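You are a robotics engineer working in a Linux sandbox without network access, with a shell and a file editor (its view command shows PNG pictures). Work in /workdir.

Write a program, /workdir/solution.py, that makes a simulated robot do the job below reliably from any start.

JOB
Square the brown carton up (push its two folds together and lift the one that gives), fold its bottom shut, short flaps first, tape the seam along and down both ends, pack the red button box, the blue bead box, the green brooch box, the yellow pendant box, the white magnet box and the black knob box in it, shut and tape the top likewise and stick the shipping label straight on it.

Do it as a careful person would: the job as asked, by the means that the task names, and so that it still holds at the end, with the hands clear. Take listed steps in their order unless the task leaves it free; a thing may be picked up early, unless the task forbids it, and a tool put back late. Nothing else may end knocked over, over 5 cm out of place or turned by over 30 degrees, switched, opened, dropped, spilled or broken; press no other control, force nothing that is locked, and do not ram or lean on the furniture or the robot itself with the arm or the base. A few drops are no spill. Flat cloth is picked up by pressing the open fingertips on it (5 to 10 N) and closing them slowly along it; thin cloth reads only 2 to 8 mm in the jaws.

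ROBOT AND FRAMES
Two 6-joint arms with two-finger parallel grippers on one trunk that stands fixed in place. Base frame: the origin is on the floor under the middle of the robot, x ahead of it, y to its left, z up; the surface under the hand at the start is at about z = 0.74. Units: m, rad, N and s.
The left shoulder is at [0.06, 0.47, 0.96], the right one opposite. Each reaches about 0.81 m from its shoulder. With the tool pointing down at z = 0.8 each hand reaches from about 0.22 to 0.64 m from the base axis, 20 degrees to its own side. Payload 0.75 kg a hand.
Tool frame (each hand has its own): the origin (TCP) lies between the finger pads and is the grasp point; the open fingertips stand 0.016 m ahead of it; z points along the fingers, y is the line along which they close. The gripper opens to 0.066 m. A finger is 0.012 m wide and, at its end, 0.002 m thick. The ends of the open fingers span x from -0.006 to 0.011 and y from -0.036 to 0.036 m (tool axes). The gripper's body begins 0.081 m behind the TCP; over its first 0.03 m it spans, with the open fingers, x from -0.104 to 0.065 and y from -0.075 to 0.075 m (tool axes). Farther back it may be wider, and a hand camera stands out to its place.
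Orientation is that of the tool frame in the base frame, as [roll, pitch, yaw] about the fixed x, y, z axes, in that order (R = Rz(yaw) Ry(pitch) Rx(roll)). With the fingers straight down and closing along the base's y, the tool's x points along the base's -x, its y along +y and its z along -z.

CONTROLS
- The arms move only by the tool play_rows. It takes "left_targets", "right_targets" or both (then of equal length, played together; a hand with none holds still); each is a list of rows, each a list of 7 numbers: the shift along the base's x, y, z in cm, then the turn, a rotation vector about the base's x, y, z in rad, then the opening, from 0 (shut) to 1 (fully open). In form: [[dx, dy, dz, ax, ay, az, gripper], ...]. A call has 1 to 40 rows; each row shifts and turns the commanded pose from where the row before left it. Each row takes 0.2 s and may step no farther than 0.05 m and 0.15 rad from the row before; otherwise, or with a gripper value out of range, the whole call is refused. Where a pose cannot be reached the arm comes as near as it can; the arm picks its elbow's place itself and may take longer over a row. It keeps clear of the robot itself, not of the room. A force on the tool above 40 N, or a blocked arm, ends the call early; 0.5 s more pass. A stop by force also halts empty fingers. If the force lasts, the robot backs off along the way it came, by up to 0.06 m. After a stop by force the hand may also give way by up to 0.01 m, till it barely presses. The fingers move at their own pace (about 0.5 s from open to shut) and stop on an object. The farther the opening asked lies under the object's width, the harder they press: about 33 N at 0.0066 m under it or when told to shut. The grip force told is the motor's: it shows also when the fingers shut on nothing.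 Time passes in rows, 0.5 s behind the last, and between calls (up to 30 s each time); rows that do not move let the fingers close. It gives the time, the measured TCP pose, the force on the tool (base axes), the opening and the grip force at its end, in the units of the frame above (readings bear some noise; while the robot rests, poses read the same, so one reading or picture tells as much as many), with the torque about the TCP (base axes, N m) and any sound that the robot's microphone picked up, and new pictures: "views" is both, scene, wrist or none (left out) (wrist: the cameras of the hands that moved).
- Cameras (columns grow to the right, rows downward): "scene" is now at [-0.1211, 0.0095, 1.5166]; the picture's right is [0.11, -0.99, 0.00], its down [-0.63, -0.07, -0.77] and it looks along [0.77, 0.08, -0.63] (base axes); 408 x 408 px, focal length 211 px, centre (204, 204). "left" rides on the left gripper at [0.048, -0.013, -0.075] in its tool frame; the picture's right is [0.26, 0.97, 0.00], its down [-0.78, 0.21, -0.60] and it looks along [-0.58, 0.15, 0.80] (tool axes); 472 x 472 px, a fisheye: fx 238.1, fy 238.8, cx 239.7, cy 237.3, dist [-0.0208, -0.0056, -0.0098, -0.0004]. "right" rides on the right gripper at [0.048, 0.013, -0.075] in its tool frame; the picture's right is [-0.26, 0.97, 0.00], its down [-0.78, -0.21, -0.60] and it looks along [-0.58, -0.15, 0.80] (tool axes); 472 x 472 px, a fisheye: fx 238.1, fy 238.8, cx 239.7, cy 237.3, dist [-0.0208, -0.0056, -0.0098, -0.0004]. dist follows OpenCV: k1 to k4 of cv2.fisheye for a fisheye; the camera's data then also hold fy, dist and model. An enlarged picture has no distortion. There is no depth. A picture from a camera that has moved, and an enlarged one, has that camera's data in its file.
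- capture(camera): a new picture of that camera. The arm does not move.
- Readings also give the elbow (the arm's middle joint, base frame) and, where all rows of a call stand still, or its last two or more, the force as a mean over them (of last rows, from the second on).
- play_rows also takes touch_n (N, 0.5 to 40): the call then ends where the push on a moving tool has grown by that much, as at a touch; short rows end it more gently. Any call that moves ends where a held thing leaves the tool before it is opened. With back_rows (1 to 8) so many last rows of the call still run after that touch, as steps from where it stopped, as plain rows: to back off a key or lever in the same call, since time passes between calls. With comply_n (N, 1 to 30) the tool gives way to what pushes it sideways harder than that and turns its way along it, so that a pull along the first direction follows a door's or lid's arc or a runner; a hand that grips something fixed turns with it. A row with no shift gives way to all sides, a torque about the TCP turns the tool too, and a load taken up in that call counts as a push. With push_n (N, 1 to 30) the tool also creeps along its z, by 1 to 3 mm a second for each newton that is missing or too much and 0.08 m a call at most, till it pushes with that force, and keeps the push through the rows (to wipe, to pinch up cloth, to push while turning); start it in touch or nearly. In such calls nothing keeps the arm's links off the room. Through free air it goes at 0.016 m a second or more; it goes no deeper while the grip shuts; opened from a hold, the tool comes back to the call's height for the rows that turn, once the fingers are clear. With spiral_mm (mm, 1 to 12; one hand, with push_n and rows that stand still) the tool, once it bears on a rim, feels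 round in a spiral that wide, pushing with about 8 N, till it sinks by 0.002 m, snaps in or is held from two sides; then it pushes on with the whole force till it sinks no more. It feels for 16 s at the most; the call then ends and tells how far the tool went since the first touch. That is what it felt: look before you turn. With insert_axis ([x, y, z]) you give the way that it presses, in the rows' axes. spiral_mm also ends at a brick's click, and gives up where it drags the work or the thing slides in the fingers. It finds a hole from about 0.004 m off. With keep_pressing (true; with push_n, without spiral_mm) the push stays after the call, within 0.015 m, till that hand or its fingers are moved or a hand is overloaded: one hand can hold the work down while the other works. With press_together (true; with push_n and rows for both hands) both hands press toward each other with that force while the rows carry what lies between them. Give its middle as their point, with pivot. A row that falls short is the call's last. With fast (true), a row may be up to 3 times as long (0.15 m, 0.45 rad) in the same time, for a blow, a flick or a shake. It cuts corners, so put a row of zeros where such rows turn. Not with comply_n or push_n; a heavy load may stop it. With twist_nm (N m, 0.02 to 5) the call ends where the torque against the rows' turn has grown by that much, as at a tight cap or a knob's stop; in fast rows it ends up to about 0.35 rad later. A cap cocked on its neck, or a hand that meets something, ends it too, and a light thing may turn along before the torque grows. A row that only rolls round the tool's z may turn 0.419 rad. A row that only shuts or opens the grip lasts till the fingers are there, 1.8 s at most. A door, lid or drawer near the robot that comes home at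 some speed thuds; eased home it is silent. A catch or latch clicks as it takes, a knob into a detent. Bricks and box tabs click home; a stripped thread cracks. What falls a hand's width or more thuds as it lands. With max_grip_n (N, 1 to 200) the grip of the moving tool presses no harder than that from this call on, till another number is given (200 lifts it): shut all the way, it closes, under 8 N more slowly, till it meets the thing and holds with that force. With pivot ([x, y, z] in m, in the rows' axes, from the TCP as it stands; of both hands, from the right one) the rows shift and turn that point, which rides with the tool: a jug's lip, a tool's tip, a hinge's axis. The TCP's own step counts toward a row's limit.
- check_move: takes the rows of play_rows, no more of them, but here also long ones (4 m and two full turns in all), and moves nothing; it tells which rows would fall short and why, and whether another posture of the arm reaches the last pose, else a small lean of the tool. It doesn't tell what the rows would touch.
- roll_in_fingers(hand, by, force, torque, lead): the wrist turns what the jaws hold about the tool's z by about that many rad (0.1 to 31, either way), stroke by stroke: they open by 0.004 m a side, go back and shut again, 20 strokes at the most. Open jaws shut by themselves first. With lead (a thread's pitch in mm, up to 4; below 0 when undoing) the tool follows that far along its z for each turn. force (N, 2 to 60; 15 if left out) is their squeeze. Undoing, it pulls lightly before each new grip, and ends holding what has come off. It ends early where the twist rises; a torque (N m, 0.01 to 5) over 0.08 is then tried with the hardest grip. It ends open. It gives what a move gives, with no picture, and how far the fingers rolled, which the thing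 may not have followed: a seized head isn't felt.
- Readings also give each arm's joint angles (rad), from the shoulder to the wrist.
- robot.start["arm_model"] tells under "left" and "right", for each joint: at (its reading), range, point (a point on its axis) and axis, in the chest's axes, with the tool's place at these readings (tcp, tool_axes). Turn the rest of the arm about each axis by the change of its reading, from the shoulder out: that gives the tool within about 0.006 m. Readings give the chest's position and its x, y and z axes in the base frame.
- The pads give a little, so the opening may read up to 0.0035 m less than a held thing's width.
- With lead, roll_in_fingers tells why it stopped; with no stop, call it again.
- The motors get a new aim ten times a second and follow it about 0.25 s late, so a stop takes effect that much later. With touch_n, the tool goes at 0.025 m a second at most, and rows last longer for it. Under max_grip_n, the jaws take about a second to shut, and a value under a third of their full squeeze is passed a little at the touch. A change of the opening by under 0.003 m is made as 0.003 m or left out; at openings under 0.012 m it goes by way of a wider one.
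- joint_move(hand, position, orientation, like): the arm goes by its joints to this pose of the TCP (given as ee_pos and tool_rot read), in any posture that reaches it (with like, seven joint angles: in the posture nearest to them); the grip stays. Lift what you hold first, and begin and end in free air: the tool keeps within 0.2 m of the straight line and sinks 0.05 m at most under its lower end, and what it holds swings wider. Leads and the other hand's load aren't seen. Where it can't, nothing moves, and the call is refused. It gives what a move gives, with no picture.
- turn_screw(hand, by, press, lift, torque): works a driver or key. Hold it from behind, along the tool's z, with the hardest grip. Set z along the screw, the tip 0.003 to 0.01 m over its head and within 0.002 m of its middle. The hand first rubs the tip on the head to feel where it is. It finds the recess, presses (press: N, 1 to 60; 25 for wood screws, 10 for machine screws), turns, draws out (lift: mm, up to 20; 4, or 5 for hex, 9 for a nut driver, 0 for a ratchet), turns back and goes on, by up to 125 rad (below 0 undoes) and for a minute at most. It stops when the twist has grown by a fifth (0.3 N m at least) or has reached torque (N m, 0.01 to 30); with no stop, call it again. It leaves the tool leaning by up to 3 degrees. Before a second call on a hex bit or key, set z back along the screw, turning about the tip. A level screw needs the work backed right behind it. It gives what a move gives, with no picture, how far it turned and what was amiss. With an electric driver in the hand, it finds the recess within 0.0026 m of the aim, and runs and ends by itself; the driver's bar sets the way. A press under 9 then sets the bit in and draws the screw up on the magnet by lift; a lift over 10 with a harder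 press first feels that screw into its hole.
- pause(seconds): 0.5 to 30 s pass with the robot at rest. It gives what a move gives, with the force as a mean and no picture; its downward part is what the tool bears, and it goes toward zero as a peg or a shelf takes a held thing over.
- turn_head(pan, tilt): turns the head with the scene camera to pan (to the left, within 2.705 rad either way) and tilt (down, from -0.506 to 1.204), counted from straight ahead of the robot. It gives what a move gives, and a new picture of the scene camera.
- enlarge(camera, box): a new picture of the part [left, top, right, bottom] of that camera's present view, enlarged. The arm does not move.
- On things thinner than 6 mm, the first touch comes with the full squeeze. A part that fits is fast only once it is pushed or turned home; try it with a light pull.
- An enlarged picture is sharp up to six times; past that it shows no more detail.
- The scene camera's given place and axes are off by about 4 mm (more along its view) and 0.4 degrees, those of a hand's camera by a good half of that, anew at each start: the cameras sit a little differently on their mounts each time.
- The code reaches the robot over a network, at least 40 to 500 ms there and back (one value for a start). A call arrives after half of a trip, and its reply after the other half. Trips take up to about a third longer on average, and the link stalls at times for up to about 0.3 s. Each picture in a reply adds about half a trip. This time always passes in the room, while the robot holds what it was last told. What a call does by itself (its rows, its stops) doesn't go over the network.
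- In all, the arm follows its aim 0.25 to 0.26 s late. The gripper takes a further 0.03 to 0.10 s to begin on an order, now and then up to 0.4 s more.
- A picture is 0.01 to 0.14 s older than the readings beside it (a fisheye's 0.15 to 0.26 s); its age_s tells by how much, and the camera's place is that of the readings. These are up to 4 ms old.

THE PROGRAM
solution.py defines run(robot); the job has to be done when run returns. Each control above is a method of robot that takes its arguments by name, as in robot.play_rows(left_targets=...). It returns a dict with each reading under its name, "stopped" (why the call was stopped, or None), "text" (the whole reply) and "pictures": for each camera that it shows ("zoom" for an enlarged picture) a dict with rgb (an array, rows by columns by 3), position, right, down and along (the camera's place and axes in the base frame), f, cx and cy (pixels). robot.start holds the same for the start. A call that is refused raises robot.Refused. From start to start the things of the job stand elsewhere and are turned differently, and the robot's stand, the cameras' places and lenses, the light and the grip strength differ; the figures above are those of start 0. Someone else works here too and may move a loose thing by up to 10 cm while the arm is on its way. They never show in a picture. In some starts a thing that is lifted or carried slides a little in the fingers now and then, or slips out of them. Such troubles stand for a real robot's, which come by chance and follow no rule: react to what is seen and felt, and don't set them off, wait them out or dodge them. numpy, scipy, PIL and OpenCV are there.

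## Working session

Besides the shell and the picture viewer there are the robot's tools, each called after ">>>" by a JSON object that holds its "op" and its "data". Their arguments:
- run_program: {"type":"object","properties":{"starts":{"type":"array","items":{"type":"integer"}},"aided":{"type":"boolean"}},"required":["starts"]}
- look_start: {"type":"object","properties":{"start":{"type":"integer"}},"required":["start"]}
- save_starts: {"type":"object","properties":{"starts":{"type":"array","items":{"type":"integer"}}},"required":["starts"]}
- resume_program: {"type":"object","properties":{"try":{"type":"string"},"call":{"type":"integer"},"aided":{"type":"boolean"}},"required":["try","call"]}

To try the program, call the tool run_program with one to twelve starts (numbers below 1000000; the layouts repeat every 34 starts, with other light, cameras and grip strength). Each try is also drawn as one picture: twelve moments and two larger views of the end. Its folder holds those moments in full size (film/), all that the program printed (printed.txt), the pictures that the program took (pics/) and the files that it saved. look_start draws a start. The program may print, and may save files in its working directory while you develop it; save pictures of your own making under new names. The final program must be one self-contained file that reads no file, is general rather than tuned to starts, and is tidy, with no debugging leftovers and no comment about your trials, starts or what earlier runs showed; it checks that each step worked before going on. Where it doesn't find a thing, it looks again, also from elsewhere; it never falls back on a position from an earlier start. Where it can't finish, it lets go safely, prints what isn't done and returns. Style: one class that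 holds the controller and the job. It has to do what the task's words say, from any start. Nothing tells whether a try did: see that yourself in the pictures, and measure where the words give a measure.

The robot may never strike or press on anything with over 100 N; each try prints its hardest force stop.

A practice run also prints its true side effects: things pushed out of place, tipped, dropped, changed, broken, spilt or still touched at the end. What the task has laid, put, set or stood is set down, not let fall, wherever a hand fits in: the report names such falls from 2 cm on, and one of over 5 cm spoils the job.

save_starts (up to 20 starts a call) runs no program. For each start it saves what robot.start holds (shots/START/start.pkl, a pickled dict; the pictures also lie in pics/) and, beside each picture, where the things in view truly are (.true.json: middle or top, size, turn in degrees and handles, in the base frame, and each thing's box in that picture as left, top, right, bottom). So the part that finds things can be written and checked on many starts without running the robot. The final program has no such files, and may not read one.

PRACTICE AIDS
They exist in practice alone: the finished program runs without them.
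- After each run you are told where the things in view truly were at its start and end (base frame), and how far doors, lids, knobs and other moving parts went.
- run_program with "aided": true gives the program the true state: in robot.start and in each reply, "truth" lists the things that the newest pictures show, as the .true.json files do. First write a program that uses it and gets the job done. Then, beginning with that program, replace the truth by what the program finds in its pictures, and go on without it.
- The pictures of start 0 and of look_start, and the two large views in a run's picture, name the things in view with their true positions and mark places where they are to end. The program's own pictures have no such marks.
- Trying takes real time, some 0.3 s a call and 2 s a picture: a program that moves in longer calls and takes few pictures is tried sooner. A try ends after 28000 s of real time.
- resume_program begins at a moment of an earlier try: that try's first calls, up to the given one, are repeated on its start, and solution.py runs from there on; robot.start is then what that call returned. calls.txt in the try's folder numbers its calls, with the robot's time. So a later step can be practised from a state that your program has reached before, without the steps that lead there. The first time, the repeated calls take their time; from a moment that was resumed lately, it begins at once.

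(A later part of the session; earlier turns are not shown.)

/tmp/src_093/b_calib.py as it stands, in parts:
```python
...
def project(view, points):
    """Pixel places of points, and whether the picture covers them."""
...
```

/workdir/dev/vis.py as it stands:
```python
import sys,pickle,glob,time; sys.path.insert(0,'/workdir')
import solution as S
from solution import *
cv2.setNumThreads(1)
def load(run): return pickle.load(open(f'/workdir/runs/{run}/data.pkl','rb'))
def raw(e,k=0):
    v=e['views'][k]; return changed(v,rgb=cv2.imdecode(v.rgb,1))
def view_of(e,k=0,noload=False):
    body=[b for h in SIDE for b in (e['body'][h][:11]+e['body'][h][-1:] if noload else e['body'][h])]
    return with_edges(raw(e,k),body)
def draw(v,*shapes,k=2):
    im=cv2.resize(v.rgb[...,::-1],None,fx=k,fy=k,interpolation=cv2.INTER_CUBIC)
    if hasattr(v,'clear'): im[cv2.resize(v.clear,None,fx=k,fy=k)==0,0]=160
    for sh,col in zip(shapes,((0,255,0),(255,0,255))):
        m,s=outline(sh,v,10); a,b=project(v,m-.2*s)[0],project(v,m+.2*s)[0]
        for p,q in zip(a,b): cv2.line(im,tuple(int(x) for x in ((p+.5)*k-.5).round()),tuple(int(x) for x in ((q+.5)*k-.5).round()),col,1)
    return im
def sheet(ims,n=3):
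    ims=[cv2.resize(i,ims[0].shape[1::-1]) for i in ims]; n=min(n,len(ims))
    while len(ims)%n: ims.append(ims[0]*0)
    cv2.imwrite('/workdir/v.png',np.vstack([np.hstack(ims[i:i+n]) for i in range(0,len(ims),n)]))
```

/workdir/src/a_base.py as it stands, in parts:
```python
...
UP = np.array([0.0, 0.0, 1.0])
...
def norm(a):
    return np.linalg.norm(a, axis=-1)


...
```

```bash
cd /workdir && sed -n '/== 2/,$p' runs/095_start206/log.txt | grep -v "1219/move\|wait_at\|/approach_carton l" | cut -c1-170 | tail -32
```

```text
t181 crack_open:1215/arrive l[346 164 774] e[-1  3 -1] F[ 2 -1  2] w53.0 r[ 351 -243  780] e[-2 -1  0] F[1 2 3] w53.0
t182 crack_open:1215/arrive l[349 160 776] e[ 2 -2  0] F[-4  4  2] w53.0
t183 crack_open:1217/move l[345 161 760] e[-2  0  0] F[-2  2  3] w53.0 r[ 354 -240  763] e[ 1  1 -2] F[-4 -3  3] w53.0
t184 crack_open:1217/move l[346 157 760] e[-1  0  0] F[-4  4  2] w53.0 r[ 354 -236  765] e[1 1 0] F[-2 -1 -5] w53.0
t185 crack_open:1217/move l[346 154 760] e[-2  0  1] F[-4  4  2] w53.0 r[ 352 -234  766] e[0 0 1] F[-2 -2  0] w53.0
t186 crack_open:1217/move l[346 151 759] e[-2  0 -1] F[-4  4  2] w53.0 r[ 351 -232  764] e[-2  0 -1] F[-5 -4  3] w53.0
t187 crack_open:1219/push l[346 146 756] e[-2  3  0] F[-5  9  5] w52.9 r[ 354 -227  764] e[ 2 -4  0] F[-6 -8  2] w53.0
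t190 crack_open:1220/push_both l[344 143 757] e[-3  0 -1] F[ 3 -2 -4] w53.0 r[ 355 -195  827] e[3 0 0] F[ 2  2 -4] w53.0
t190   LOOK crack_open:1225/find_carton lyi [350 -45] phi91 th2 f[0 0 0 0] q0.28 off [ 3 -6] err[ 3 -7] -1 0 lyi tf[0 0 0 0] tilt[1 0 1]
t194 crack_open:1229/move_both l[346 165 826] e[-1  0  4] F[-1  0 -5] w53.0 r[ 356 -229  902] e[ 3 -1  1] F[ 1  0 -5] w53.0
t196   LOOK square_up:1263/find_carton lyi [351 -45] phi91 th2 f[0 0 0 0] q0.27 off [1 0] err[ 4 -7] -1 0 lyi tf[0 0 0 0] tilt[1 0 1]
t202 crack_open:1215/arrive l[349 156 776] e[ 1 -2  0] F[1 0 3] w53.0 r[ 353 -247  778] e[ 0 -1  0] F[2 1 2] w53.0
t203 crack_open:1217/move l[350 155 760] e[ 2 -1  0] F[-1  1  3] w53.0 r[ 353 -244  761] e[ 0  1 -1] F[-4 -3  3] w53.0
t204 crack_open:1217/move l[350 153 760] e[2 0 0] F[-4  4  2] w53.0 r[ 354 -242  761] e[ 1 -1  0] F[-4 -4  2] w53.0
t205 crack_open:1217/move l[349 150 760] e[1 1 0] F[-4  4  2] w53.0 r[ 353 -238  762] e[0 1 0] F[-3 -2  2] w53.0
t206 crack_open:1217/move l[350 146 761] e[2 0 1] F[-3  5  2] w53.0 r[ 353 -237  761] e[-1 -1  0] F[-5 -4  2] w53.0
t208 crack_open:1219/push l[350 142 756] e[1 4 0] F[-4  9  6] w53.0 r[ 352 -231  761] e[-1 -4  0] F[-4 -7  3] w53.0
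t211 crack_open:1220/push_both l[352 148 756] e[ 4 10 -2] F[ 0 14 -2] w53.0 r[ 357 -211  827] e[  5 -11   0] F[ -2 -14   1] w53.0
t211   LOOK crack_open:1225/find_carton lyi [351 -31] phi90 th28 f[0 0 0 0] q0.29 off [-3  2] err[ 3 -7] -1 -0 lyi tf[0 0 0 0] tilt[1 0 1]
t218 overbend:1233/push_both l[461  62 863] e[  6  20 -13] F[1 0 0] w53.0 r[ 463 -140  902] e[  8 -22   3] F[7 3 4] w53.0
t218 STOP overbend:1233/push_both stopped in row 27 (left hand): the force on the tool passed its limit at 40 N (the readings are from after the stop); the commanded pose
t218 RETRY stopped in row 27 (left hand): the force on the tool passed its limit at 40 N (the reading ['square_up:1261', 'crack_open:1227']
t219 free_hands:1957/push l[461  62 863] e[0 0 0] F[0 1 0] w53.0
t221 free_hands:1962/grip l[461  62 862] e[0 0 0] F[2 0 1]
t223 free_hands:1965/move l[459  63 951] e[-3  1 -2] F[-1  0 -5]
t224 free_hands:1965/move l[461  63 955] e[-1  1  2] F[-4  4  0]
t225 free_hands:1957/push r[ 460 -143  897] e[-3 -2 -4] F[ 7  3 -2] w53.0
t226 free_hands:1962/grip r[ 458 -144  893] e[-4 -3 -7] F[ 5  2 -2]
t228 free_hands:1965/move r[ 459 -144  988] e[-3 -3 -3] F[-1 -1 -5]
t229 free_hands:1965/move r[ 461 -141  989] e[-1  0 -1] F[-8 -5 -1]
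t290   LOOK attempt:1989/seek_carton lyi [351 -31] phi90 th28 f[0 0 0 0] q0.29 off [0 0] err[-55 -36] 31 -53 inv tf[ 0  0 -1  0] tilt[0 1 1]
t290 FAILED 2 RuntimeError('the carton cannot be found') ['seek_carton:2138', 'seek_carton:1137'] inv [407   6] phi59 th82 f[ 0  0 -1  0] tilt[0 1 1] age0
```

```bash
cd /workdir && sed -n '/== 13/,/== 15/p' runs/095_start187/log.txt | cut -c1-150; echo; n=$(grep -n "STOP" runs/095_start183/log.txt | head -1 | cut -d: -f1); sed -n "$((n-6)),$((n))p" runs/095_start183/log.txt | cut -c1-150; sed -n "$((n)),$((n+24))p" runs/095_start183/log.txt | grep "LOOK\|AGAIN" | cut -c1-150; grep -h "ASKEW\|LABEL" runs/095_*/log.txt | cut -d' ' -f2- | paste - - - | tr -s ' '
```

```text
t534 == 13 pack_box real 795
t538 pick_box:1756/approach l[442 429 849] e[-2  1 -1] F[ 6  0 -2]
t540   LOOK green brooch box [444 429 769] 2 q0.28 off [0 1 0] err [-5  6  0]
t541 pick_box:1758/arrive l[444 430 814] e[ 0  1 -1] F[0 0 3]
t543 pick_box:1759/move l[444 429 779] e[-1  0 -1] F[2 0 3]
t545 pick_box:1760/grip l[444 429 779] e[-1  0 -1] F[ 0 -1  0] w50.5
t547 pick_box:1765/move l[446 429 902] e[1 0 2] F[ 0 -2 -4] w50.3
t551 stow_box:1833/approach_carton l[390  48 948] e[-2 -1 -5] F[ 1 -2  2] w50.3
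t551   LOOK stow_box:1833/approach_carton upr [358  50] phi89 th92 f[-35   0 -32   0] q0.26 off [0 0] err[1 5] 1 0 upr tf[-34   0 -33   0] tilt[1 0 1]
t554 stow_box:1834/arrive l[394  51 859] e[2 2 1] F[ 1 -2  2] w50.3
t555 stow_box:1834/arrive l[390  49 856] e[-1  0 -2] F[0 0 2] w50.3
t556 stow_box:1836/push l[391  49 810] e[-1  0  2] F[ 1 -1  2] w50.3
t558 stow_box:1836/push l[392  49 795] e[0 0 2] F[ 1 -2  2] w50.3
t559 stow_box:1836/push l[396  48 783] e[ 2 -1  5] F[-4  6  2] w50.3
t560 let_go_of_box:1774/grip l[397  46 782] e[ 3 -3  4] F[-5  7  1] w58.5
t563 stow_box:1843/move l[393  47 960] e[ 1 -2  7] F[ 1  0 -4] w58.5
t563 == 14 pack_box real 822
t567 pick_box:1756/approach l[445 337 847] e[-1  2 -3] F[1 0 2]
t569   LOOK yellow pendant box [446 335 769] 4 q0.27 off [0 0 0] err [-3  6  0]
t570 pick_box:1758/arrive l[447 333 814] e[ 1 -2 -1] F[2 0 3]
t572 pick_box:1758/arrive l[446 337 817] e[0 2 2] F[ 7 -2 -3]
t574 pick_box:1759/move l[446 333 779] e[ 0 -1 -1] F[2 0 2]
t575 pick_box:1760/grip l[444 336 778] e[-2  1 -2] F[ 2 -1  0] w50.7
t577 pick_box:1765/move l[449 335 902] e[2 1 2] F[-1  1 -4] w50.5
t582 stow_box:1833/approach_carton l[324  78 960] e[-2  0 -1] F[ 4 -6  2] w50.5
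t582   LOOK stow_box:1833/approach_carton upr [358  50] phi89 th92 f[-35   0 -32   0] q0.24 off [0 0] err[1 5] 1 0 upr tf[-34   0 -33   0] tilt[1 1 1]
t584 stow_box:1834/arrive l[328  93 867] e[1 0 1] F[-8  9 -1] w50.5
t586 stow_box:1836/push l[326 103 813] e[ 0  1 -3] F[ 1 -2  2] w50.5
t587 stow_box:1836/push l[327 105 798] e[ 0  1 -3] F[ 2 -2  2] w50.5
t588 stow_box:1836/push l[324 107 783] e[ 1  1 -3] F[ 2 -2  2] w50.5
t590 let_go_of_box:1774/grip l[324 108 783] e[ 1  2 -3] F[-4  6  4] w57.6
t593 stow_box:1843/move l[326  78 959] e[ 0 -1 -1] F[ 2 -4 -2] w57.6
t593 == 15 pack_box real 850

t456 stow_box:1843/move l[406  76 963] e[ 2 -1  2] F[ 0  0 -4] w58.3
t456 == 12 pack_box real 691
t460 pick_box:1756/approach l[289 477 850] e[-1  1  0] F[ 1 -1  3]
t461   LOOK blue bead box [290 477 769] -3 q0.28 off [0 1 0] err [-4  2  0]
t462 pick_box:1758/arrive l[291 476 815] e[ 0 -1  0] F[ 1 -1  4]
t464 pick_box:1759/move l[291 483 802] e[ 1  6 22] F[2 3 5]
t464 STOP pick_box:1759/move stopped in row 6 (left hand): the force on the tool passed its limit at 54 N (the readings are from after the stop); the 
t480   LOOK attempt:1989/seek_carton upr [369  52] phi86 th92 f[-33   0 -36   4] q0.30 off [0 1] err[-2  2] -0 0 upr tf[-33   0 -32   0] tilt[0 0 1]
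t511   LOOK blue bead box [277 452 770] -0 q0.25 off [0 0 0] err [-3  2  1]
t521   LOOK stow_box:1833/approach_carton upr [369  52] phi86 th92 f[-33   0 -36   4] q0.27 off [0 0] err[-2  2] -0 0 upr tf[-33   0 -32   0] tilt[0 1
ASKEW -0.1	LABEL [ 2 -28] -0.1	LABEL [ 2 -28] -0.1
ASKEW 1.3	LABEL [ 2 -23] 0.1	LABEL [ 2 -23] -0.2
ASKEW -0.6	LABEL [ 3 -24] 0.8	LABEL [ 3 -24] 0.9
ASKEW -10.9	LABEL [ 3 -25] -0.3	LABEL [ 3 -25] -0.3
ASKEW 1.0	LABEL [ 3 -24] 0.1	LABEL [ 3 -24] -0.2
ASKEW -0.1	LABEL [ 3 -23] 0.5	LABEL [ 2 -23] 0.3
ASKEW -0.6	LABEL [ 4 -29] -0.2	LABEL [ 4 -28] -0.0
ASKEW -0.3	LABEL [ 0 -28] -0.4	LABEL [ 0 -27] -0.2
ASKEW 1.1	LABEL [ 3 -24] -0.8	LABEL [ 3 -24] -0.6
ASKEW -0.0	LABEL [ 0 -30] -0.5	LABEL [ 0 -30] -0.1
ASKEW -1.1	LABEL [ 0 -27] 1.4	LABEL [ 1 -26] 1.6
```

```bash
cd /workdir && n=$(grep -n "STOP" runs/095_start181/log.txt | head -1 | cut -d: -f1); sed -n "$((n-14)),$((n-1))p" runs/095_start181/log.txt | cut -c1-140; echo; for k in 11 12 13 14 15 16; do echo "slot $k"; for r in runs/095_start1* runs/095_start20[45]; do sed -n "/== $k /,/== $((k+1)) /p" $r/log.txt | grep "let_go_of_box" | tail -1 | sed -E 's/.* e\[/[/; s/ F//; s/ w/ /' | tr -s ' ' | tr '\n' ' '; done; echo; done; ls runs/095_start187/film runs/095_start187 | tr '\n' ' '
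```

```text
t584 pick_box:1758/arrive l[350 350 813] e[ 0  0 -2] F[2 1 3]
t586 pick_box:1758/arrive l[349 349 815] e[-1  0  0] F[ 5 -2 -5]
t588 pick_box:1759/move l[350 351 780] e[0 1 0] F[3 0 4]
t589 pick_box:1760/grip l[350 349 779] e[ 0 -1 -1] F[-7  2  5] w50.8
t591 pick_box:1765/move l[350 349 902] e[ 0 -1  2] F[ 0  1 -6] w50.5
t595 stow_box:1833/approach_carton l[321  79 966] e[1 1 6] F[ 3 -5  2] w50.5
t595   LOOK stow_box:1833/approach_carton upr [352  50] phi88 th92 f[-35   0 -40   0] q0.22 off [0 1] err[-2  0] 0 -0 upr tf[-35   0 -37   0
t597 stow_box:1834/arrive l[319  94 860] e[-2  0 -6] F[-8 11 -1] w50.5
t599 stow_box:1834/arrive l[322  95 868] e[1 1 2] F[ 1 -2 -3] w50.5
t600 stow_box:1836/push l[323 102 811] e[ 1  0 -5] F[ 2 -3  3] w50.5
t602 stow_box:1836/push l[323 105 797] e[ 1  0 -4] F[ 2 -3  2] w50.5
t603 stow_box:1836/push l[320 107 783] e[ 2  0 -3] F[ 1 -3  2] w50.5
t604 let_go_of_box:1774/grip l[320 108 781] e[ 1  1 -4] F[-4  5  3] w58.5
t606 stow_box:1843/move l[320  98 824] e[   0   19 -137] F[-2  3  0] w57.5

slot 11
[2 1 1][ 2 -2 3] 58.2 [ 1 2 -2][0 0 2] 58.5 [0 1 0][ 1 -2 3] 58.5 [1 1 0][-1 0 2] 58.3 [-1 3 -1][-1 0 2] 58.4 [ 1 2 -2][ 0 -2 3] 58.4 [ 0 2 -2][-1 0 2] 58.4 [1 1 0][ 0 -1 1] 58.3 [ 0 1 -1][ 3 -3 1] 58.3 [ 1 3 -1][-3 3 1] 58.5 [-2 1 3][ 1 0 -1] 58.2 
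slot 12
[-1 -2 0][-4 5 2] 58.4 [-1 -1 -2][ 2 -3 0] 58.5 [ 0 -2 1][-5 6 2] 58.4 [ 0 -2 1][ 2 -3 0] 58.5 [ 0 -2 3][ 3 -3 0] 58.4 [ 4 -5 5][-4 5 3] 58.4 [-1 -2 5][-4 4 3] 58.2 [-1 -2 1][-4 6 2] 58.5 [-1 -1 2][-4 5 3] 58.6 [-1 -5 1][-2 2 2] 58.5 [-2 -3 3][ 2 -3 0] 58.4 
slot 13
[3 0 0][-4 7 3] 58.5 [3 1 0][-4 7 3] 58.5 [2 0 1][-3 6 2] 58.5 [ 1 -1 1][-3 4 0] 58.5 [2 0 0][0 2 0] 58.7 [ 4 -1 1][-5 6 2] 58.4 [2 0 1][-4 7 3] 58.2 [ 3 -3 4][-5 7 1] 58.5 [2 0 2][-7 9 3] 58.6 [ 1 0 -2][-3 6 3] 57.5 [ 0 0 -1][0 1 0] 58.6 
slot 14
[ 1 3 -3][ 3 -3 4] 58.1 [ 0 -3 0][0 2 1] 57.8 [ 1 2 -5][ 4 -3 3] 58.4 [ 0 2 -4][ 2 -2 2] 58.3 [ 2 -1 1][0 0 1] 57.7 [-1 5 -2][ 2 -2 2] 58.4 [1 1 0][0 1 4] 58.9 [ 1 2 -3][-4 6 4] 57.6 [ 1 1 -1][ 2 -2 3] 57.8 [1 2 0][-4 5 2] 57.8 [ 2 4 -3][0 0 1] 58.6 
slot 15
[-1 0 0][-4 6 0] 58.7 [-3 -1 -1][ 3 -3 3] 57.8 [ 1 -2 1][-1 0 2] 58.6 [-3 0 -1][-3 5 2] 57.8 [-2 -2 0][-1 2 2] 57.7 [-2 1 0][-3 4 2] 57.7 [-4 2 -2][-3 3 2] 58.6 [-1 -2 1][-4 4 2] 58.5 [ 0 -4 1][ 1 -2 3] 57.8 [-1 -2 -1][-2 2 2] 57.8 [-3 1 -3][-2 3 2] 58.6 
slot 16
[-1 -2 2][ 3 -2 3] 58.4 [ 0 1 -1][-1 2 2] 57.6 [-3 -1 -1][-1 1 2] 58.5 [-3 0 -3][ 1 -1 2] 57.7 [ 0 -1 1][ 2 -1 3] 58.4 [3 1 4][ 1 -1 0] 58.6 [ 1 -3 14][-1 1 0] 57.6 [-3 1 -4][-7 12 2] 57.5 [-4 1 -2][0 1 1] 57.8 [-2 1 2][-2 3 3] 57.6 
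runs/095_start187: cal.pkl calls.txt data.pkl film film.png hang.txt log.txt marks.txt pics printed.txt solution.py state0.pkl state1.pkl state10.pkl state11.pkl state12.pkl state13.pkl state14.pkl state15.pkl state16.pkl state17.pkl state18.pkl state19.pkl state2.pkl state20.pkl state21.pkl state22.pkl state23.pkl state24.pkl state3.pkl state4.pkl state5.pkl state6.pkl state7.pkl state8.pkl state9.pkl  runs/095_start187/film: 00_0s.png 01_20s.png 02_61s.png 03_129s.png 04_169s.png 05_242s.png 06_305s.png 07_431s.png 08_538s.png 09_665s.png 10_915s.png 11_993s.png 
```

```bash
cd /workdir && cat dev/dv.py; cd dev; python3 - <<'E'
from vis import *
ims=[]
for run,t0,t1 in (('095_start187',575,660),('095_start181',590,660)):
    D=[e for e in load(run) if t0<e['t']<t1 and e['kind'] in('carton','fail')][:3]
    for e in D:
        v=raw(e); c=project(v,e['carton'].centre+.79*UP)[0].astype(int); h=int(.15/norm(e['carton'].centre+.79*UP-v.position)*v.focal[0])
        im=cv2.resize(v.rgb[max(0,c[1]-h):c[1]+h,max(0,c[0]-h):c[0]+h,::-1],(420,420),interpolation=cv2.INTER_CUBIC); cv2.putText(im,f"{run[-3:]} {e['t']:.0f}",(5,15),0,.5,(255,255,255)); ims.append(im)
sheet(ims,3)
E
```

```text
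"""python3 dev/dv.py RUN [indices...] -> v.png of data.pkl views; no indices lists them"""
import sys,pickle,cv2,numpy as np
d=pickle.load(open(f'/workdir/runs/{sys.argv[1]}/data.pkl','rb'))
if len(sys.argv)<3: print(' | '.join(f"{i} {e['kind'][:6]} {e['tag'].split(':')[0]}" for i,e in enumerate(d))); sys.exit()
ims=[cv2.resize(cv2.imdecode(v.rgb,1)[...,::-1],(408,408)) for i in sys.argv[2:] for v in d[int(i)]['views']]
n=min(len(ims),4) if len(ims) not in (5,6,9) else 3
while len(ims)%n: ims.append(ims[0]*0)
cv2.imwrite('/workdir/v.png',np.vstack([np.hstack(ims[i:i+n]) for i in range(0,len(ims),n)]))
```

View /workdir/v.png

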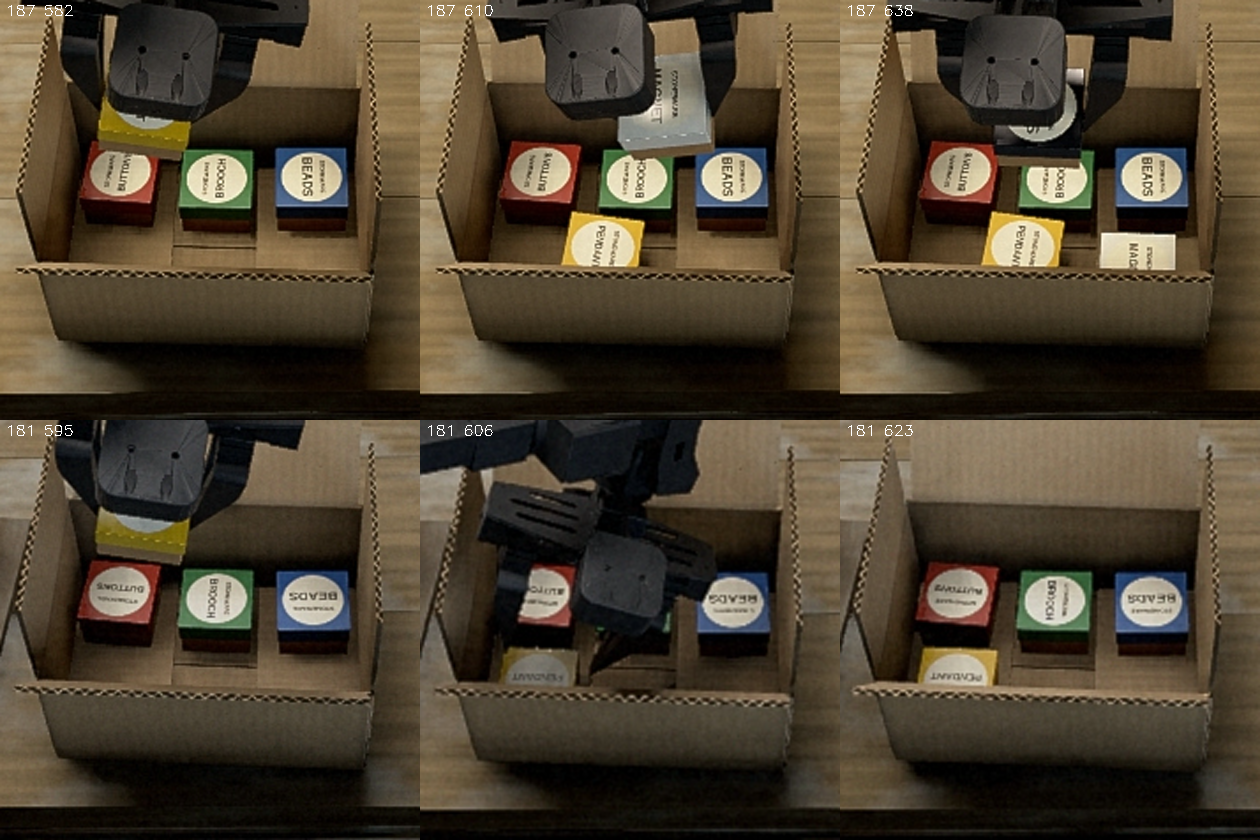

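```bash
cd /workdir && grep -h "overbend.*1233" runs/095_*/log.txt runs/094_*/log.txt | cut -d' ' -f3- | cut -c1-120; cd dev; python3 - <<'E'
from vis import *
D=load('095_start206'); ims=[cv2.resize(raw(e).rgb[...,::-1],(500,500)) for e in D if e['t']>205 and e['kind'] in('carton','fail')][:2]
import os
fs=sorted(os.listdir('/workdir/runs/095_start206/film')); print(fs)
for f in fs[-4:]:
    im=cv2.imread('/workdir/runs/095_start206/film/'+f); ims.append(im)
print(im.shape)
sheet(ims,3)
E
```

```text
l[467  97 889] e[12  9 13] F[-2 12  0] w53.1 r[464 -83 904] e[  9 -10   5] F[-12 -19   9] w53.8
l[469  60 891] e[14  9 15] F[-1 12  1] w53.0 r[ 465 -123  902] e[ 10 -13   4] F[ -9 -19   7] w52.7
l[469  98 888] e[14  9 12] F[-1 13  1] w53.0 r[466 -85 904] e[ 11 -12   6] F[-11 -21   9] w53.4
l[466  91 887] e[11 10 11] F[-1 11  0] w52.9 r[463 -93 902] e[  8 -13   4] F[ -8 -18   7] w52.8
l[464  63 889] e[ 9  5 14] F[-2 11  1] w53.1 r[ 464 -120  893] e[  9 -16  -5] F[ -8 -16   1] w52.9
l[468 129 891] e[13 10 15] F[-1 14  1] w52.8 r[467 -55 904] e[ 12 -12   6] F[-11 -21   9] w53.6
l[465  96 889] e[10  8 13] F[-1 11  1] w53.0 r[467 -86 904] e[ 12 -13   5] F[-10 -20   8] w53.1
l[469 104 890] e[14  8 14] F[-2 13  1] w53.0 r[468 -78 904] e[ 13 -13   5] F[ -9 -21  10] w53.2
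l[464  15 891] e[ 9  7 15] F[-2  9  0] w52.9 r[ 462 -166  895] e[  7 -13  -3] F[ -7 -12   1] w52.9
l[468 148 889] e[13  8 14] F[-1 12  2] w53.0 r[467 -34 904] e[ 12 -12   6] F[-11 -19   9] w53.4
l[467  74 889] e[12  8 13] F[-2 12  1] w53.0 r[ 468 -109  901] e[ 13 -14   3] F[-10 -19   8] w52.6
l[461  62 863] e[  6  20 -13] F[1 0 0] w53.0 r[ 463 -140  902] e[  8 -22   3] F[7 3 4] w53.0
overbend:1233/push_both stopped in row 27 (left hand): the force on the tool passed its limit at 40 N (the readings are 
l[465  75 890] e[10  8 14] F[-1 12  0] w53.0 r[ 463 -105  903] e[  8 -11   5] F[-13 -19   8] w53.6
l[467  58 888] e[12  8 12] F[-2 11 -1] w52.8 r[ 461 -121  902] e[  6 -10   4] F[-13 -18  10] w53.6
l[468  98 887] e[13 10 11] F[-1 14  0] w53.1 r[463 -82 904] e[  8 -10   5] F[-11 -21   9] w53.6
l[467 148 889] e[12  8 13] F[-2 13  1] w53.0 r[465 -33 904] e[ 10 -12   6] F[-12 -21   8] w53.4
['00_0s.png', '01_12s.png', '02_31s.png', '03_45s.png', '04_59s.png', '05_97s.png', '06_132s.png', '07_164s.png', '08_182s.png', '09_204s.png', '10_262s.png', '11_291s.png']
(400, 640, 3)
```

View /workdir/v.png

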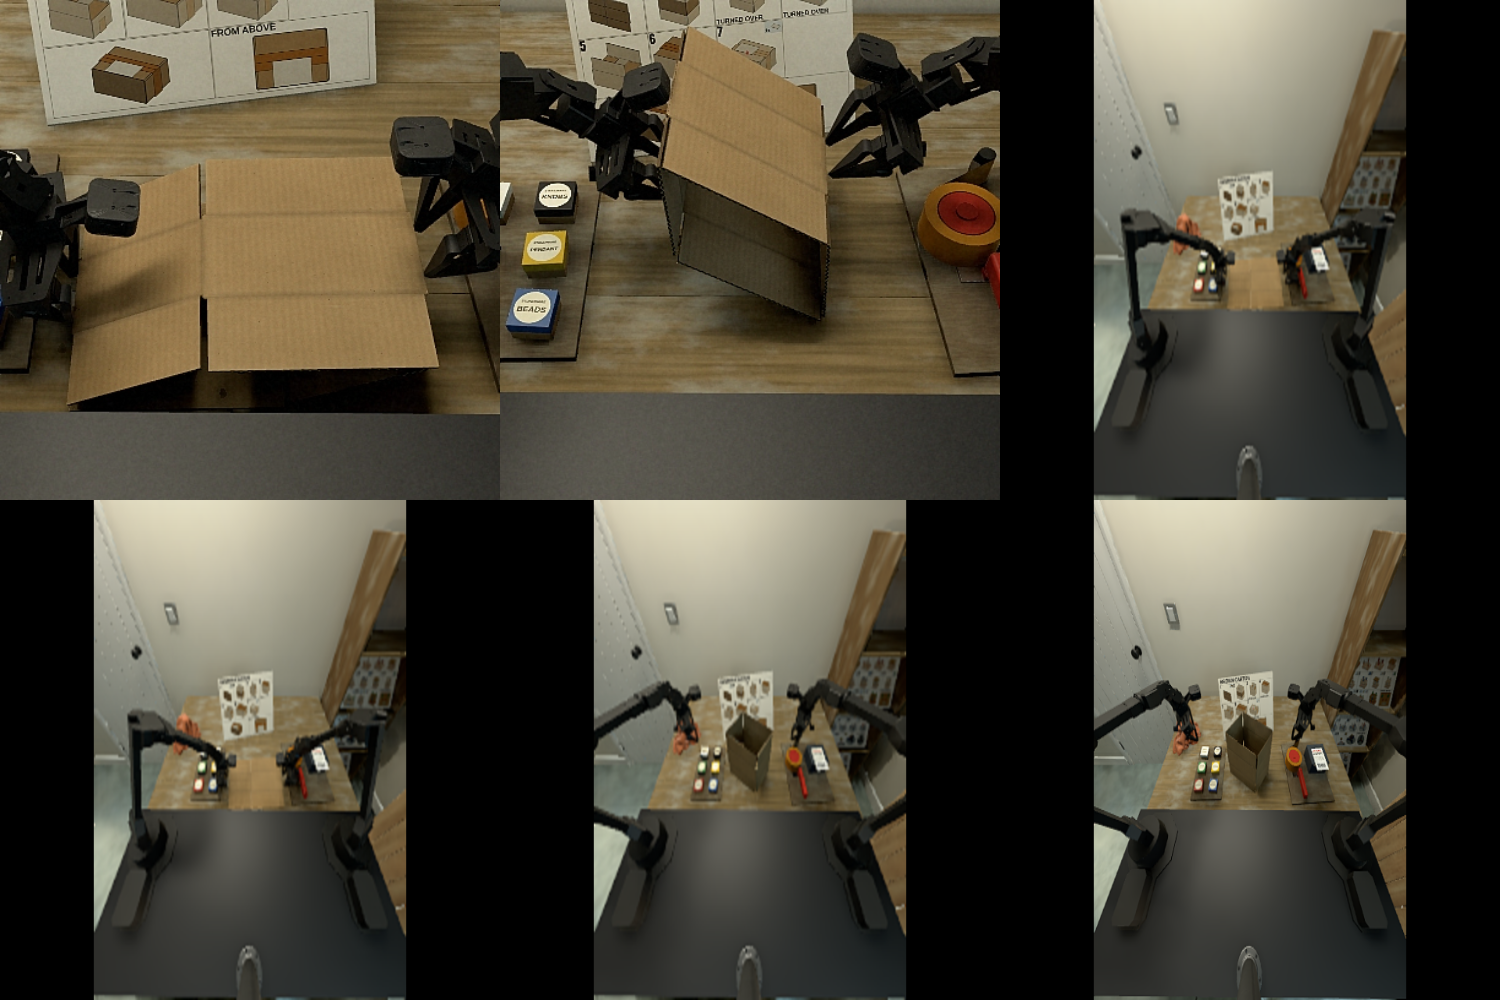

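```bash
cd /workdir && for r in 186 205; do n=$(grep -n "RETRY" runs/095_start$r/log.txt | head -1 | cut -d: -f1); sed -n "$((n-7)),$((n))p" runs/095_start$r/log.txt | grep "LOOK\|push" | cut -c1-165; done; n=$(grep -n "RETRY the red" runs/095_start205/log.txt | head -1 | cut -d: -f1); sed -n "$((n-5)),$((n+22))p" runs/095_start205/log.txt | grep "pick_box\|LOOK red\|FALLEN" | cut -c1-140; cat dev/t5.py; python3 dev/t5.py 095 094 093 2>&1 | cut -c1-150 | head -32
```

```text
t194 crease_left_flap:1331/push l[449  44 949] e[  6 -10  40] F[  6 -10  20] w0.0
t196   LOOK crease_left_flap:1335/find_carton inv [380  -5] phi85 th89 f[ 1 34 -2  0] q0.21 off [-7  9] err[3 4] -3 3 inv tf[-2 33 -1  0] tilt[1 1 2]
t227 crease_left_flap:1331/push l[450  51 950] e[ 7 -9 41] F[ 6 -9 22] w0.0
t229   LOOK crease_left_flap:1335/find_carton inv [382  -2] phi87 th87 f[ 0 33  0 -1] q0.24 off [-3  7] err[ 3 -2] -3 2 inv tf[-1 32  0  0] tilt[1 1 2]
t607   LOOK red button box [474 453 769] 3 q0.29 off [ 1 -1  0] err [ 6 -4  0]
t609 pick_box:1758/arrive l[473 454 816] e[0 1 1] F[2 0 3]
t611 pick_box:1759/move l[483 455 794] e[ 9  1 14] F[ 0  1 19]
t613 pick_box:1760/grip l[467 453 771] e[-7  0 -9] F[-1  1 14] w36.2
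t615 pick_box:1765/move l[465 450 887] e[ -9  -4 -13] F[-1  0 -4] w0.0
t664 FALLEN red butt [423 464 783] phi277 up[0. 1. 0.] q37 true [414 466 783] 54 cpu6
t675 pick_box:1756/approach l[422 467 863] e[-2  2 -1] F[-6 -1  0]
t676   LOOK red button box [407 462 783] 279 q0.20 off [-16  -2   0] err [-7 -4  0]
t678 pick_box:1756/approach l[406 462 865] e[-1 -1  1] F[ 6  1 -1]
t680   LOOK red button box [407 463 783] 277 q0.17 off [-1  0  0] err [-7 -3  0]
t682 pick_box:1758/arrive l[405 464 828] e[-2  1 -1] F[2 0 2]
t684 pick_box:1758/arrive l[406 462 827] e[-1 -1 -2] F[-1  1  1]
t686 pick_box:1759/move l[409 463 795] e[2 1 1] F[2 0 3]
import re,glob,sys
for f in sorted(sum((glob.glob(f'/workdir/runs/{p}*/log.txt') for p in sys.argv[1:]),[])):
    L=open(f).read().split('\n')
    for i,l in enumerate(L):
        if 'crease_left_flap' in l and '/push' in l:
            prev=[x for x in L[:i] if 'LOOK' in x and 'carton' in x]
            if not prev: continue
            prev=prev[-1]
            r=[x for x in L[:i] if re.search(r' r\[',x)][-1]
            nxt=[x for x in L[i:] if 'LOOK' in x][0]
            rx=int(re.search(r' r\[ *(-?\d+)',r).group(1)); lx=int(re.search(r' l\[ *(-?\d+)',l).group(1))
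            th=re.search(r'(inv|upr) .* phi(\d+) th(\d+)',prev).groups()
            print(f.split('/')[-2], th, 'd',rx-lx, re.search(r'e\[.*?\] F\[.*?\]',l).group(0), re.search(r'th\d+ f\[.*?\] q[\d.]+ off \[.*?\]',nxt).group(0), (re.search(r'-?\d+ -?\d+ ... tf\[.*?\]',nxt) or [''])[0])
093_start170 ('inv', '90', '84') d 23 e[-2 -4  2] F[ 1 -2  6] th88 f[ 0 58 -3 -1] q0.27 off [-4  3] 0 0 inv tf[ 0 58  0  0]
093_start170 ('upr', '85', '88') d 10 e[ 1 -3  2] F[0 0 5] th91 f[-13  57  -1   2] q0.27 off [0 4] 0 0 upr tf[-12  57   0   0]
093_start171 ('inv', '89', '84') d 19 e[ 0 -1  5] F[ 1 -3  5] th88 f[ 0 56 -2  0] q0.25 off [-3  2] -1 1 inv tf[-1 56 -1  0]
093_start171 ('upr', '89', '88') d 17 e[ 1 -1  3] F[ 1 -3  4] th91 f[-13  55   0   2] q0.24 off [0 6] 0 -0 upr tf[-12  55  -1   0]
093_start172 ('inv', '91', '83') d 20 e[ 2 -2  5] F[ 1 -2  6] th88 f[ 1 55 -4  0] q0.25 off [-5  3] -1 1 inv tf[ 0 56 -1  0]
093_start172 ('upr', '89', '88') d 19 e[ 0 -2  4] F[ 0 -2  4] th91 f[-16  57   0  -1] q0.24 off [0 6] -0 -0 upr tf[-12  56  -1   0]
093_start173 ('inv', '90', '84') d 13 e[  8 -10  39] F[ 6 -8 19] th86 f[-3 34 -1  0] q0.27 off [-4  8] -1 1 inv tf[-1 34 -1  0]
093_start173 ('inv', '90', '86') d 21 e[ 0 -2  6] F[ 0 -1  6] th89 f[ 2 56 -2  0] q0.26 off [-4  7] -2 2 inv tf[ 0 56  0  0]
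093_start173 ('inv', '88', '90') d 17 e[ 0 -3  4] F[ 2 -2  6] th90 f[16 60  2 57] q0.25 off [-3  1] -0 -0 inv tf[ 5 60  4 56]
093_start173 ('upr', '91', '90') d 22 e[ 0 -2  4] F[ 0 -2  5] th91 f[-12  56  -2  -1] q0.22 off [-1  4] 1 -1 upr tf[-12  56  -2  -1]
093_start174 ('inv', '90', '84') d 19 e[ 0 -1  5] F[ 2 -2  6] th89 f[-2 59  0  0] q0.27 off [-1  3] -1 2 inv tf[ 0 57 -1  0]
093_start174 ('upr', '89', '89') d 19 e[ 0 -3  3] F[ 0 -2  4] th90 f[-12  57  -1   1] q0.25 off [-1  2] 1 -1 upr tf[-13  57  -1   0]
093_start175 ('inv', '90', '82') d 19 e[ 2 -1  4] F[ 1 -2  6] th89 f[ 0 60 -1  0] q0.25 off [-2  3] -2 2 inv tf[ 0 58  0  0]
093_start175 ('upr', '90', '89') d 21 e[ 1 -2  5] F[ 1 -2  5] th90 f[-12  56  -1   0] q0.23 off [-1  2] 1 -1 upr tf[-12  56   0   0]
093_start176 ('inv', '90', '85') d 22 e[ 0 -1  6] F[ 2 -2  6] th89 f[-2 56 -1 -1] q0.26 off [-1  4] -2 2 inv tf[-2 56  0  0]
093_start176 ('upr', '91', '89') d 21 e[1 0 5] F[ 2 -3  5] th90 f[-12  55  -2   0] q0.24 off [-2  2] 1 -1 upr tf[-12  56   0   0]
093_start177 ('inv', '90', '82') d 22 e[-1 -2  5] F[ 1 -2  6] th90 f[ 0 58  1 -1] q0.25 off [-1  3] -2 2 inv tf[ 0 56 -1  0]
093_start177 ('upr', '90', '90') d 21 e[ 1 -3  5] F[ 1 -4  5] th91 f[-14  55  -3   0] q0.23 off [0 0] 2 -2 upr tf[-13  56  -5   0]
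093_start178 ('inv', '89', '86') d 18 e[ 2 -1  6] F[ 1 -2  6] th88 f[-2 58  0  0] q0.27 off [0 3] -0 1 inv tf[ 0 56 -1  0]
093_start178 ('upr', '89', '88') d 18 e[ 1 -1  4] F[ 0 -2  5] th92 f[-13  55  -2   1] q0.24 off [1 5] 0 1 upr tf[-13  56   0   0]
093_start179 ('inv', '90', '84') d 20 e[ 0 -3  5] F[ 1 -3  7] th88 f[-2 58  1  0] q0.26 off [1 1] -0 1 inv tf[ 0 57 -1  0]
093_start179 ('upr', '87', '88') d 14 e[ 2 -1  4] F[ 1 -2  5] th90 f[-14  55   0   1] q0.22 off [0 3] 1 -1 upr tf[-11  56  -2   0]
093_start183 ('inv', '90', '85') d 21 e[ 1 -2  4] F[ 0 -2  6] th88 f[-1 58  0  0] q0.26 off [-2  3] -1 1 inv tf[ 0 58 -1  0]
093_start183 ('upr', '89', '88') d 18 e[ 0 -3  3] F[ 2 -2  4] th90 f[-13  56  -2   0] q0.25 off [0 5] 1 -1 upr tf[-14  56  -1   0]
093_start189 ('inv', '90', '82') d 19 e[ 2 -2  8] F[ 2 -3  6] th90 f[ 1 56  0 -1] q0.25 off [-1  2] -2 2 inv tf[ 0 56  0  0]
093_start189 ('upr', '89', '90') d 18 e[ 2 -1  4] F[ 1 -3  6] th92 f[-12  55   0   1] q0.27 off [0 1] 0 -0 upr tf[-13  56   0   0]
094_start176 ('inv', '90', '84') d 18 e[ 2 -2  4] F[ 1 -3  6] th88 f[-3 58  1 -1] q0.30 off [0 2] -1 1 inv tf[ 0 57 -1  0]
094_start177 ('inv', '90', '82') d 18 e[ 2 -2  4] F[ 2 -2  6] th90 f[ 0 60  1  0] q0.26 off [-2  3] -3 2 inv tf[ 0 57 -1  0]
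094_start180 ('inv', '90', '85') d 18 e[ 2 -1  5] F[ 1 -2  7] th90 f[-2 58  1  0] q0.27 off [ 1 -2] -0 -0 inv tf[ 0 58  0  0]
094_start204 ('inv', '90', '86') d 20 e[ 1 -1  2] F[ 2 -2  5] th88 f[-2 59  0 -2] q0.29 off [-1  1] 1 -0 inv tf[ 0 58  0  0]
095_start180 ('inv', '90', '86') d 21 e[ 0 -1  4] F[ 2 -2  6] th87 f[-2 58  0  1] q0.27 off [-1  2] 0 -0 inv tf[ 0 58  0  0]
095_start180 ('upr', '86', '92') d 13 e[ 1 -3  5] F[ 1 -4  5] th90 f[-12  56  -1   1] q0.23 off [-1 -4] 1 -1 upr tf[-13  57   0   0]
```

```bash
cd /workdir && ls && wc -l src/*.py && grep -n "let_go_of_box\|def overbend" src/*.py && cat mk.sh
```

```text
__pycache__
dev
lv.sh
mk.sh
pics
runs
shots
solution.py
src
start0
stats0.py
v.png
   321 src/a_base.py
   155 src/b_calib.py
   311 src/c_vision.py
   255 src/d_ctl.py
   131 src/e_look.py
   847 src/f_job.py
     4 src/z_tail.py
  2024 total
src/f_job.py:58:    def overbend(self, start, goal):
src/f_job.py:599:    def let_go_of_box(self, opening):
src/f_job.py:608:        self.let_go_of_box(1)
src/f_job.py:669:        self.let_go_of_box(0.88)
#!/bin/bash
# ./mk.sh "LAST=3; RESUME='066_start4'; FIRST=2"   -> dev build ; ./mk.sh final -> real program
cd /workdir
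if [ "$1" = final ]; then cat src/*.py > solution.py; else cat src/*.py dev/wrap.py > solution.py; echo "$1" >> solution.py; shift; for f in "$@"; do cat $f >> solution.py; done; fi
python3 -m py_compile solution.py
```

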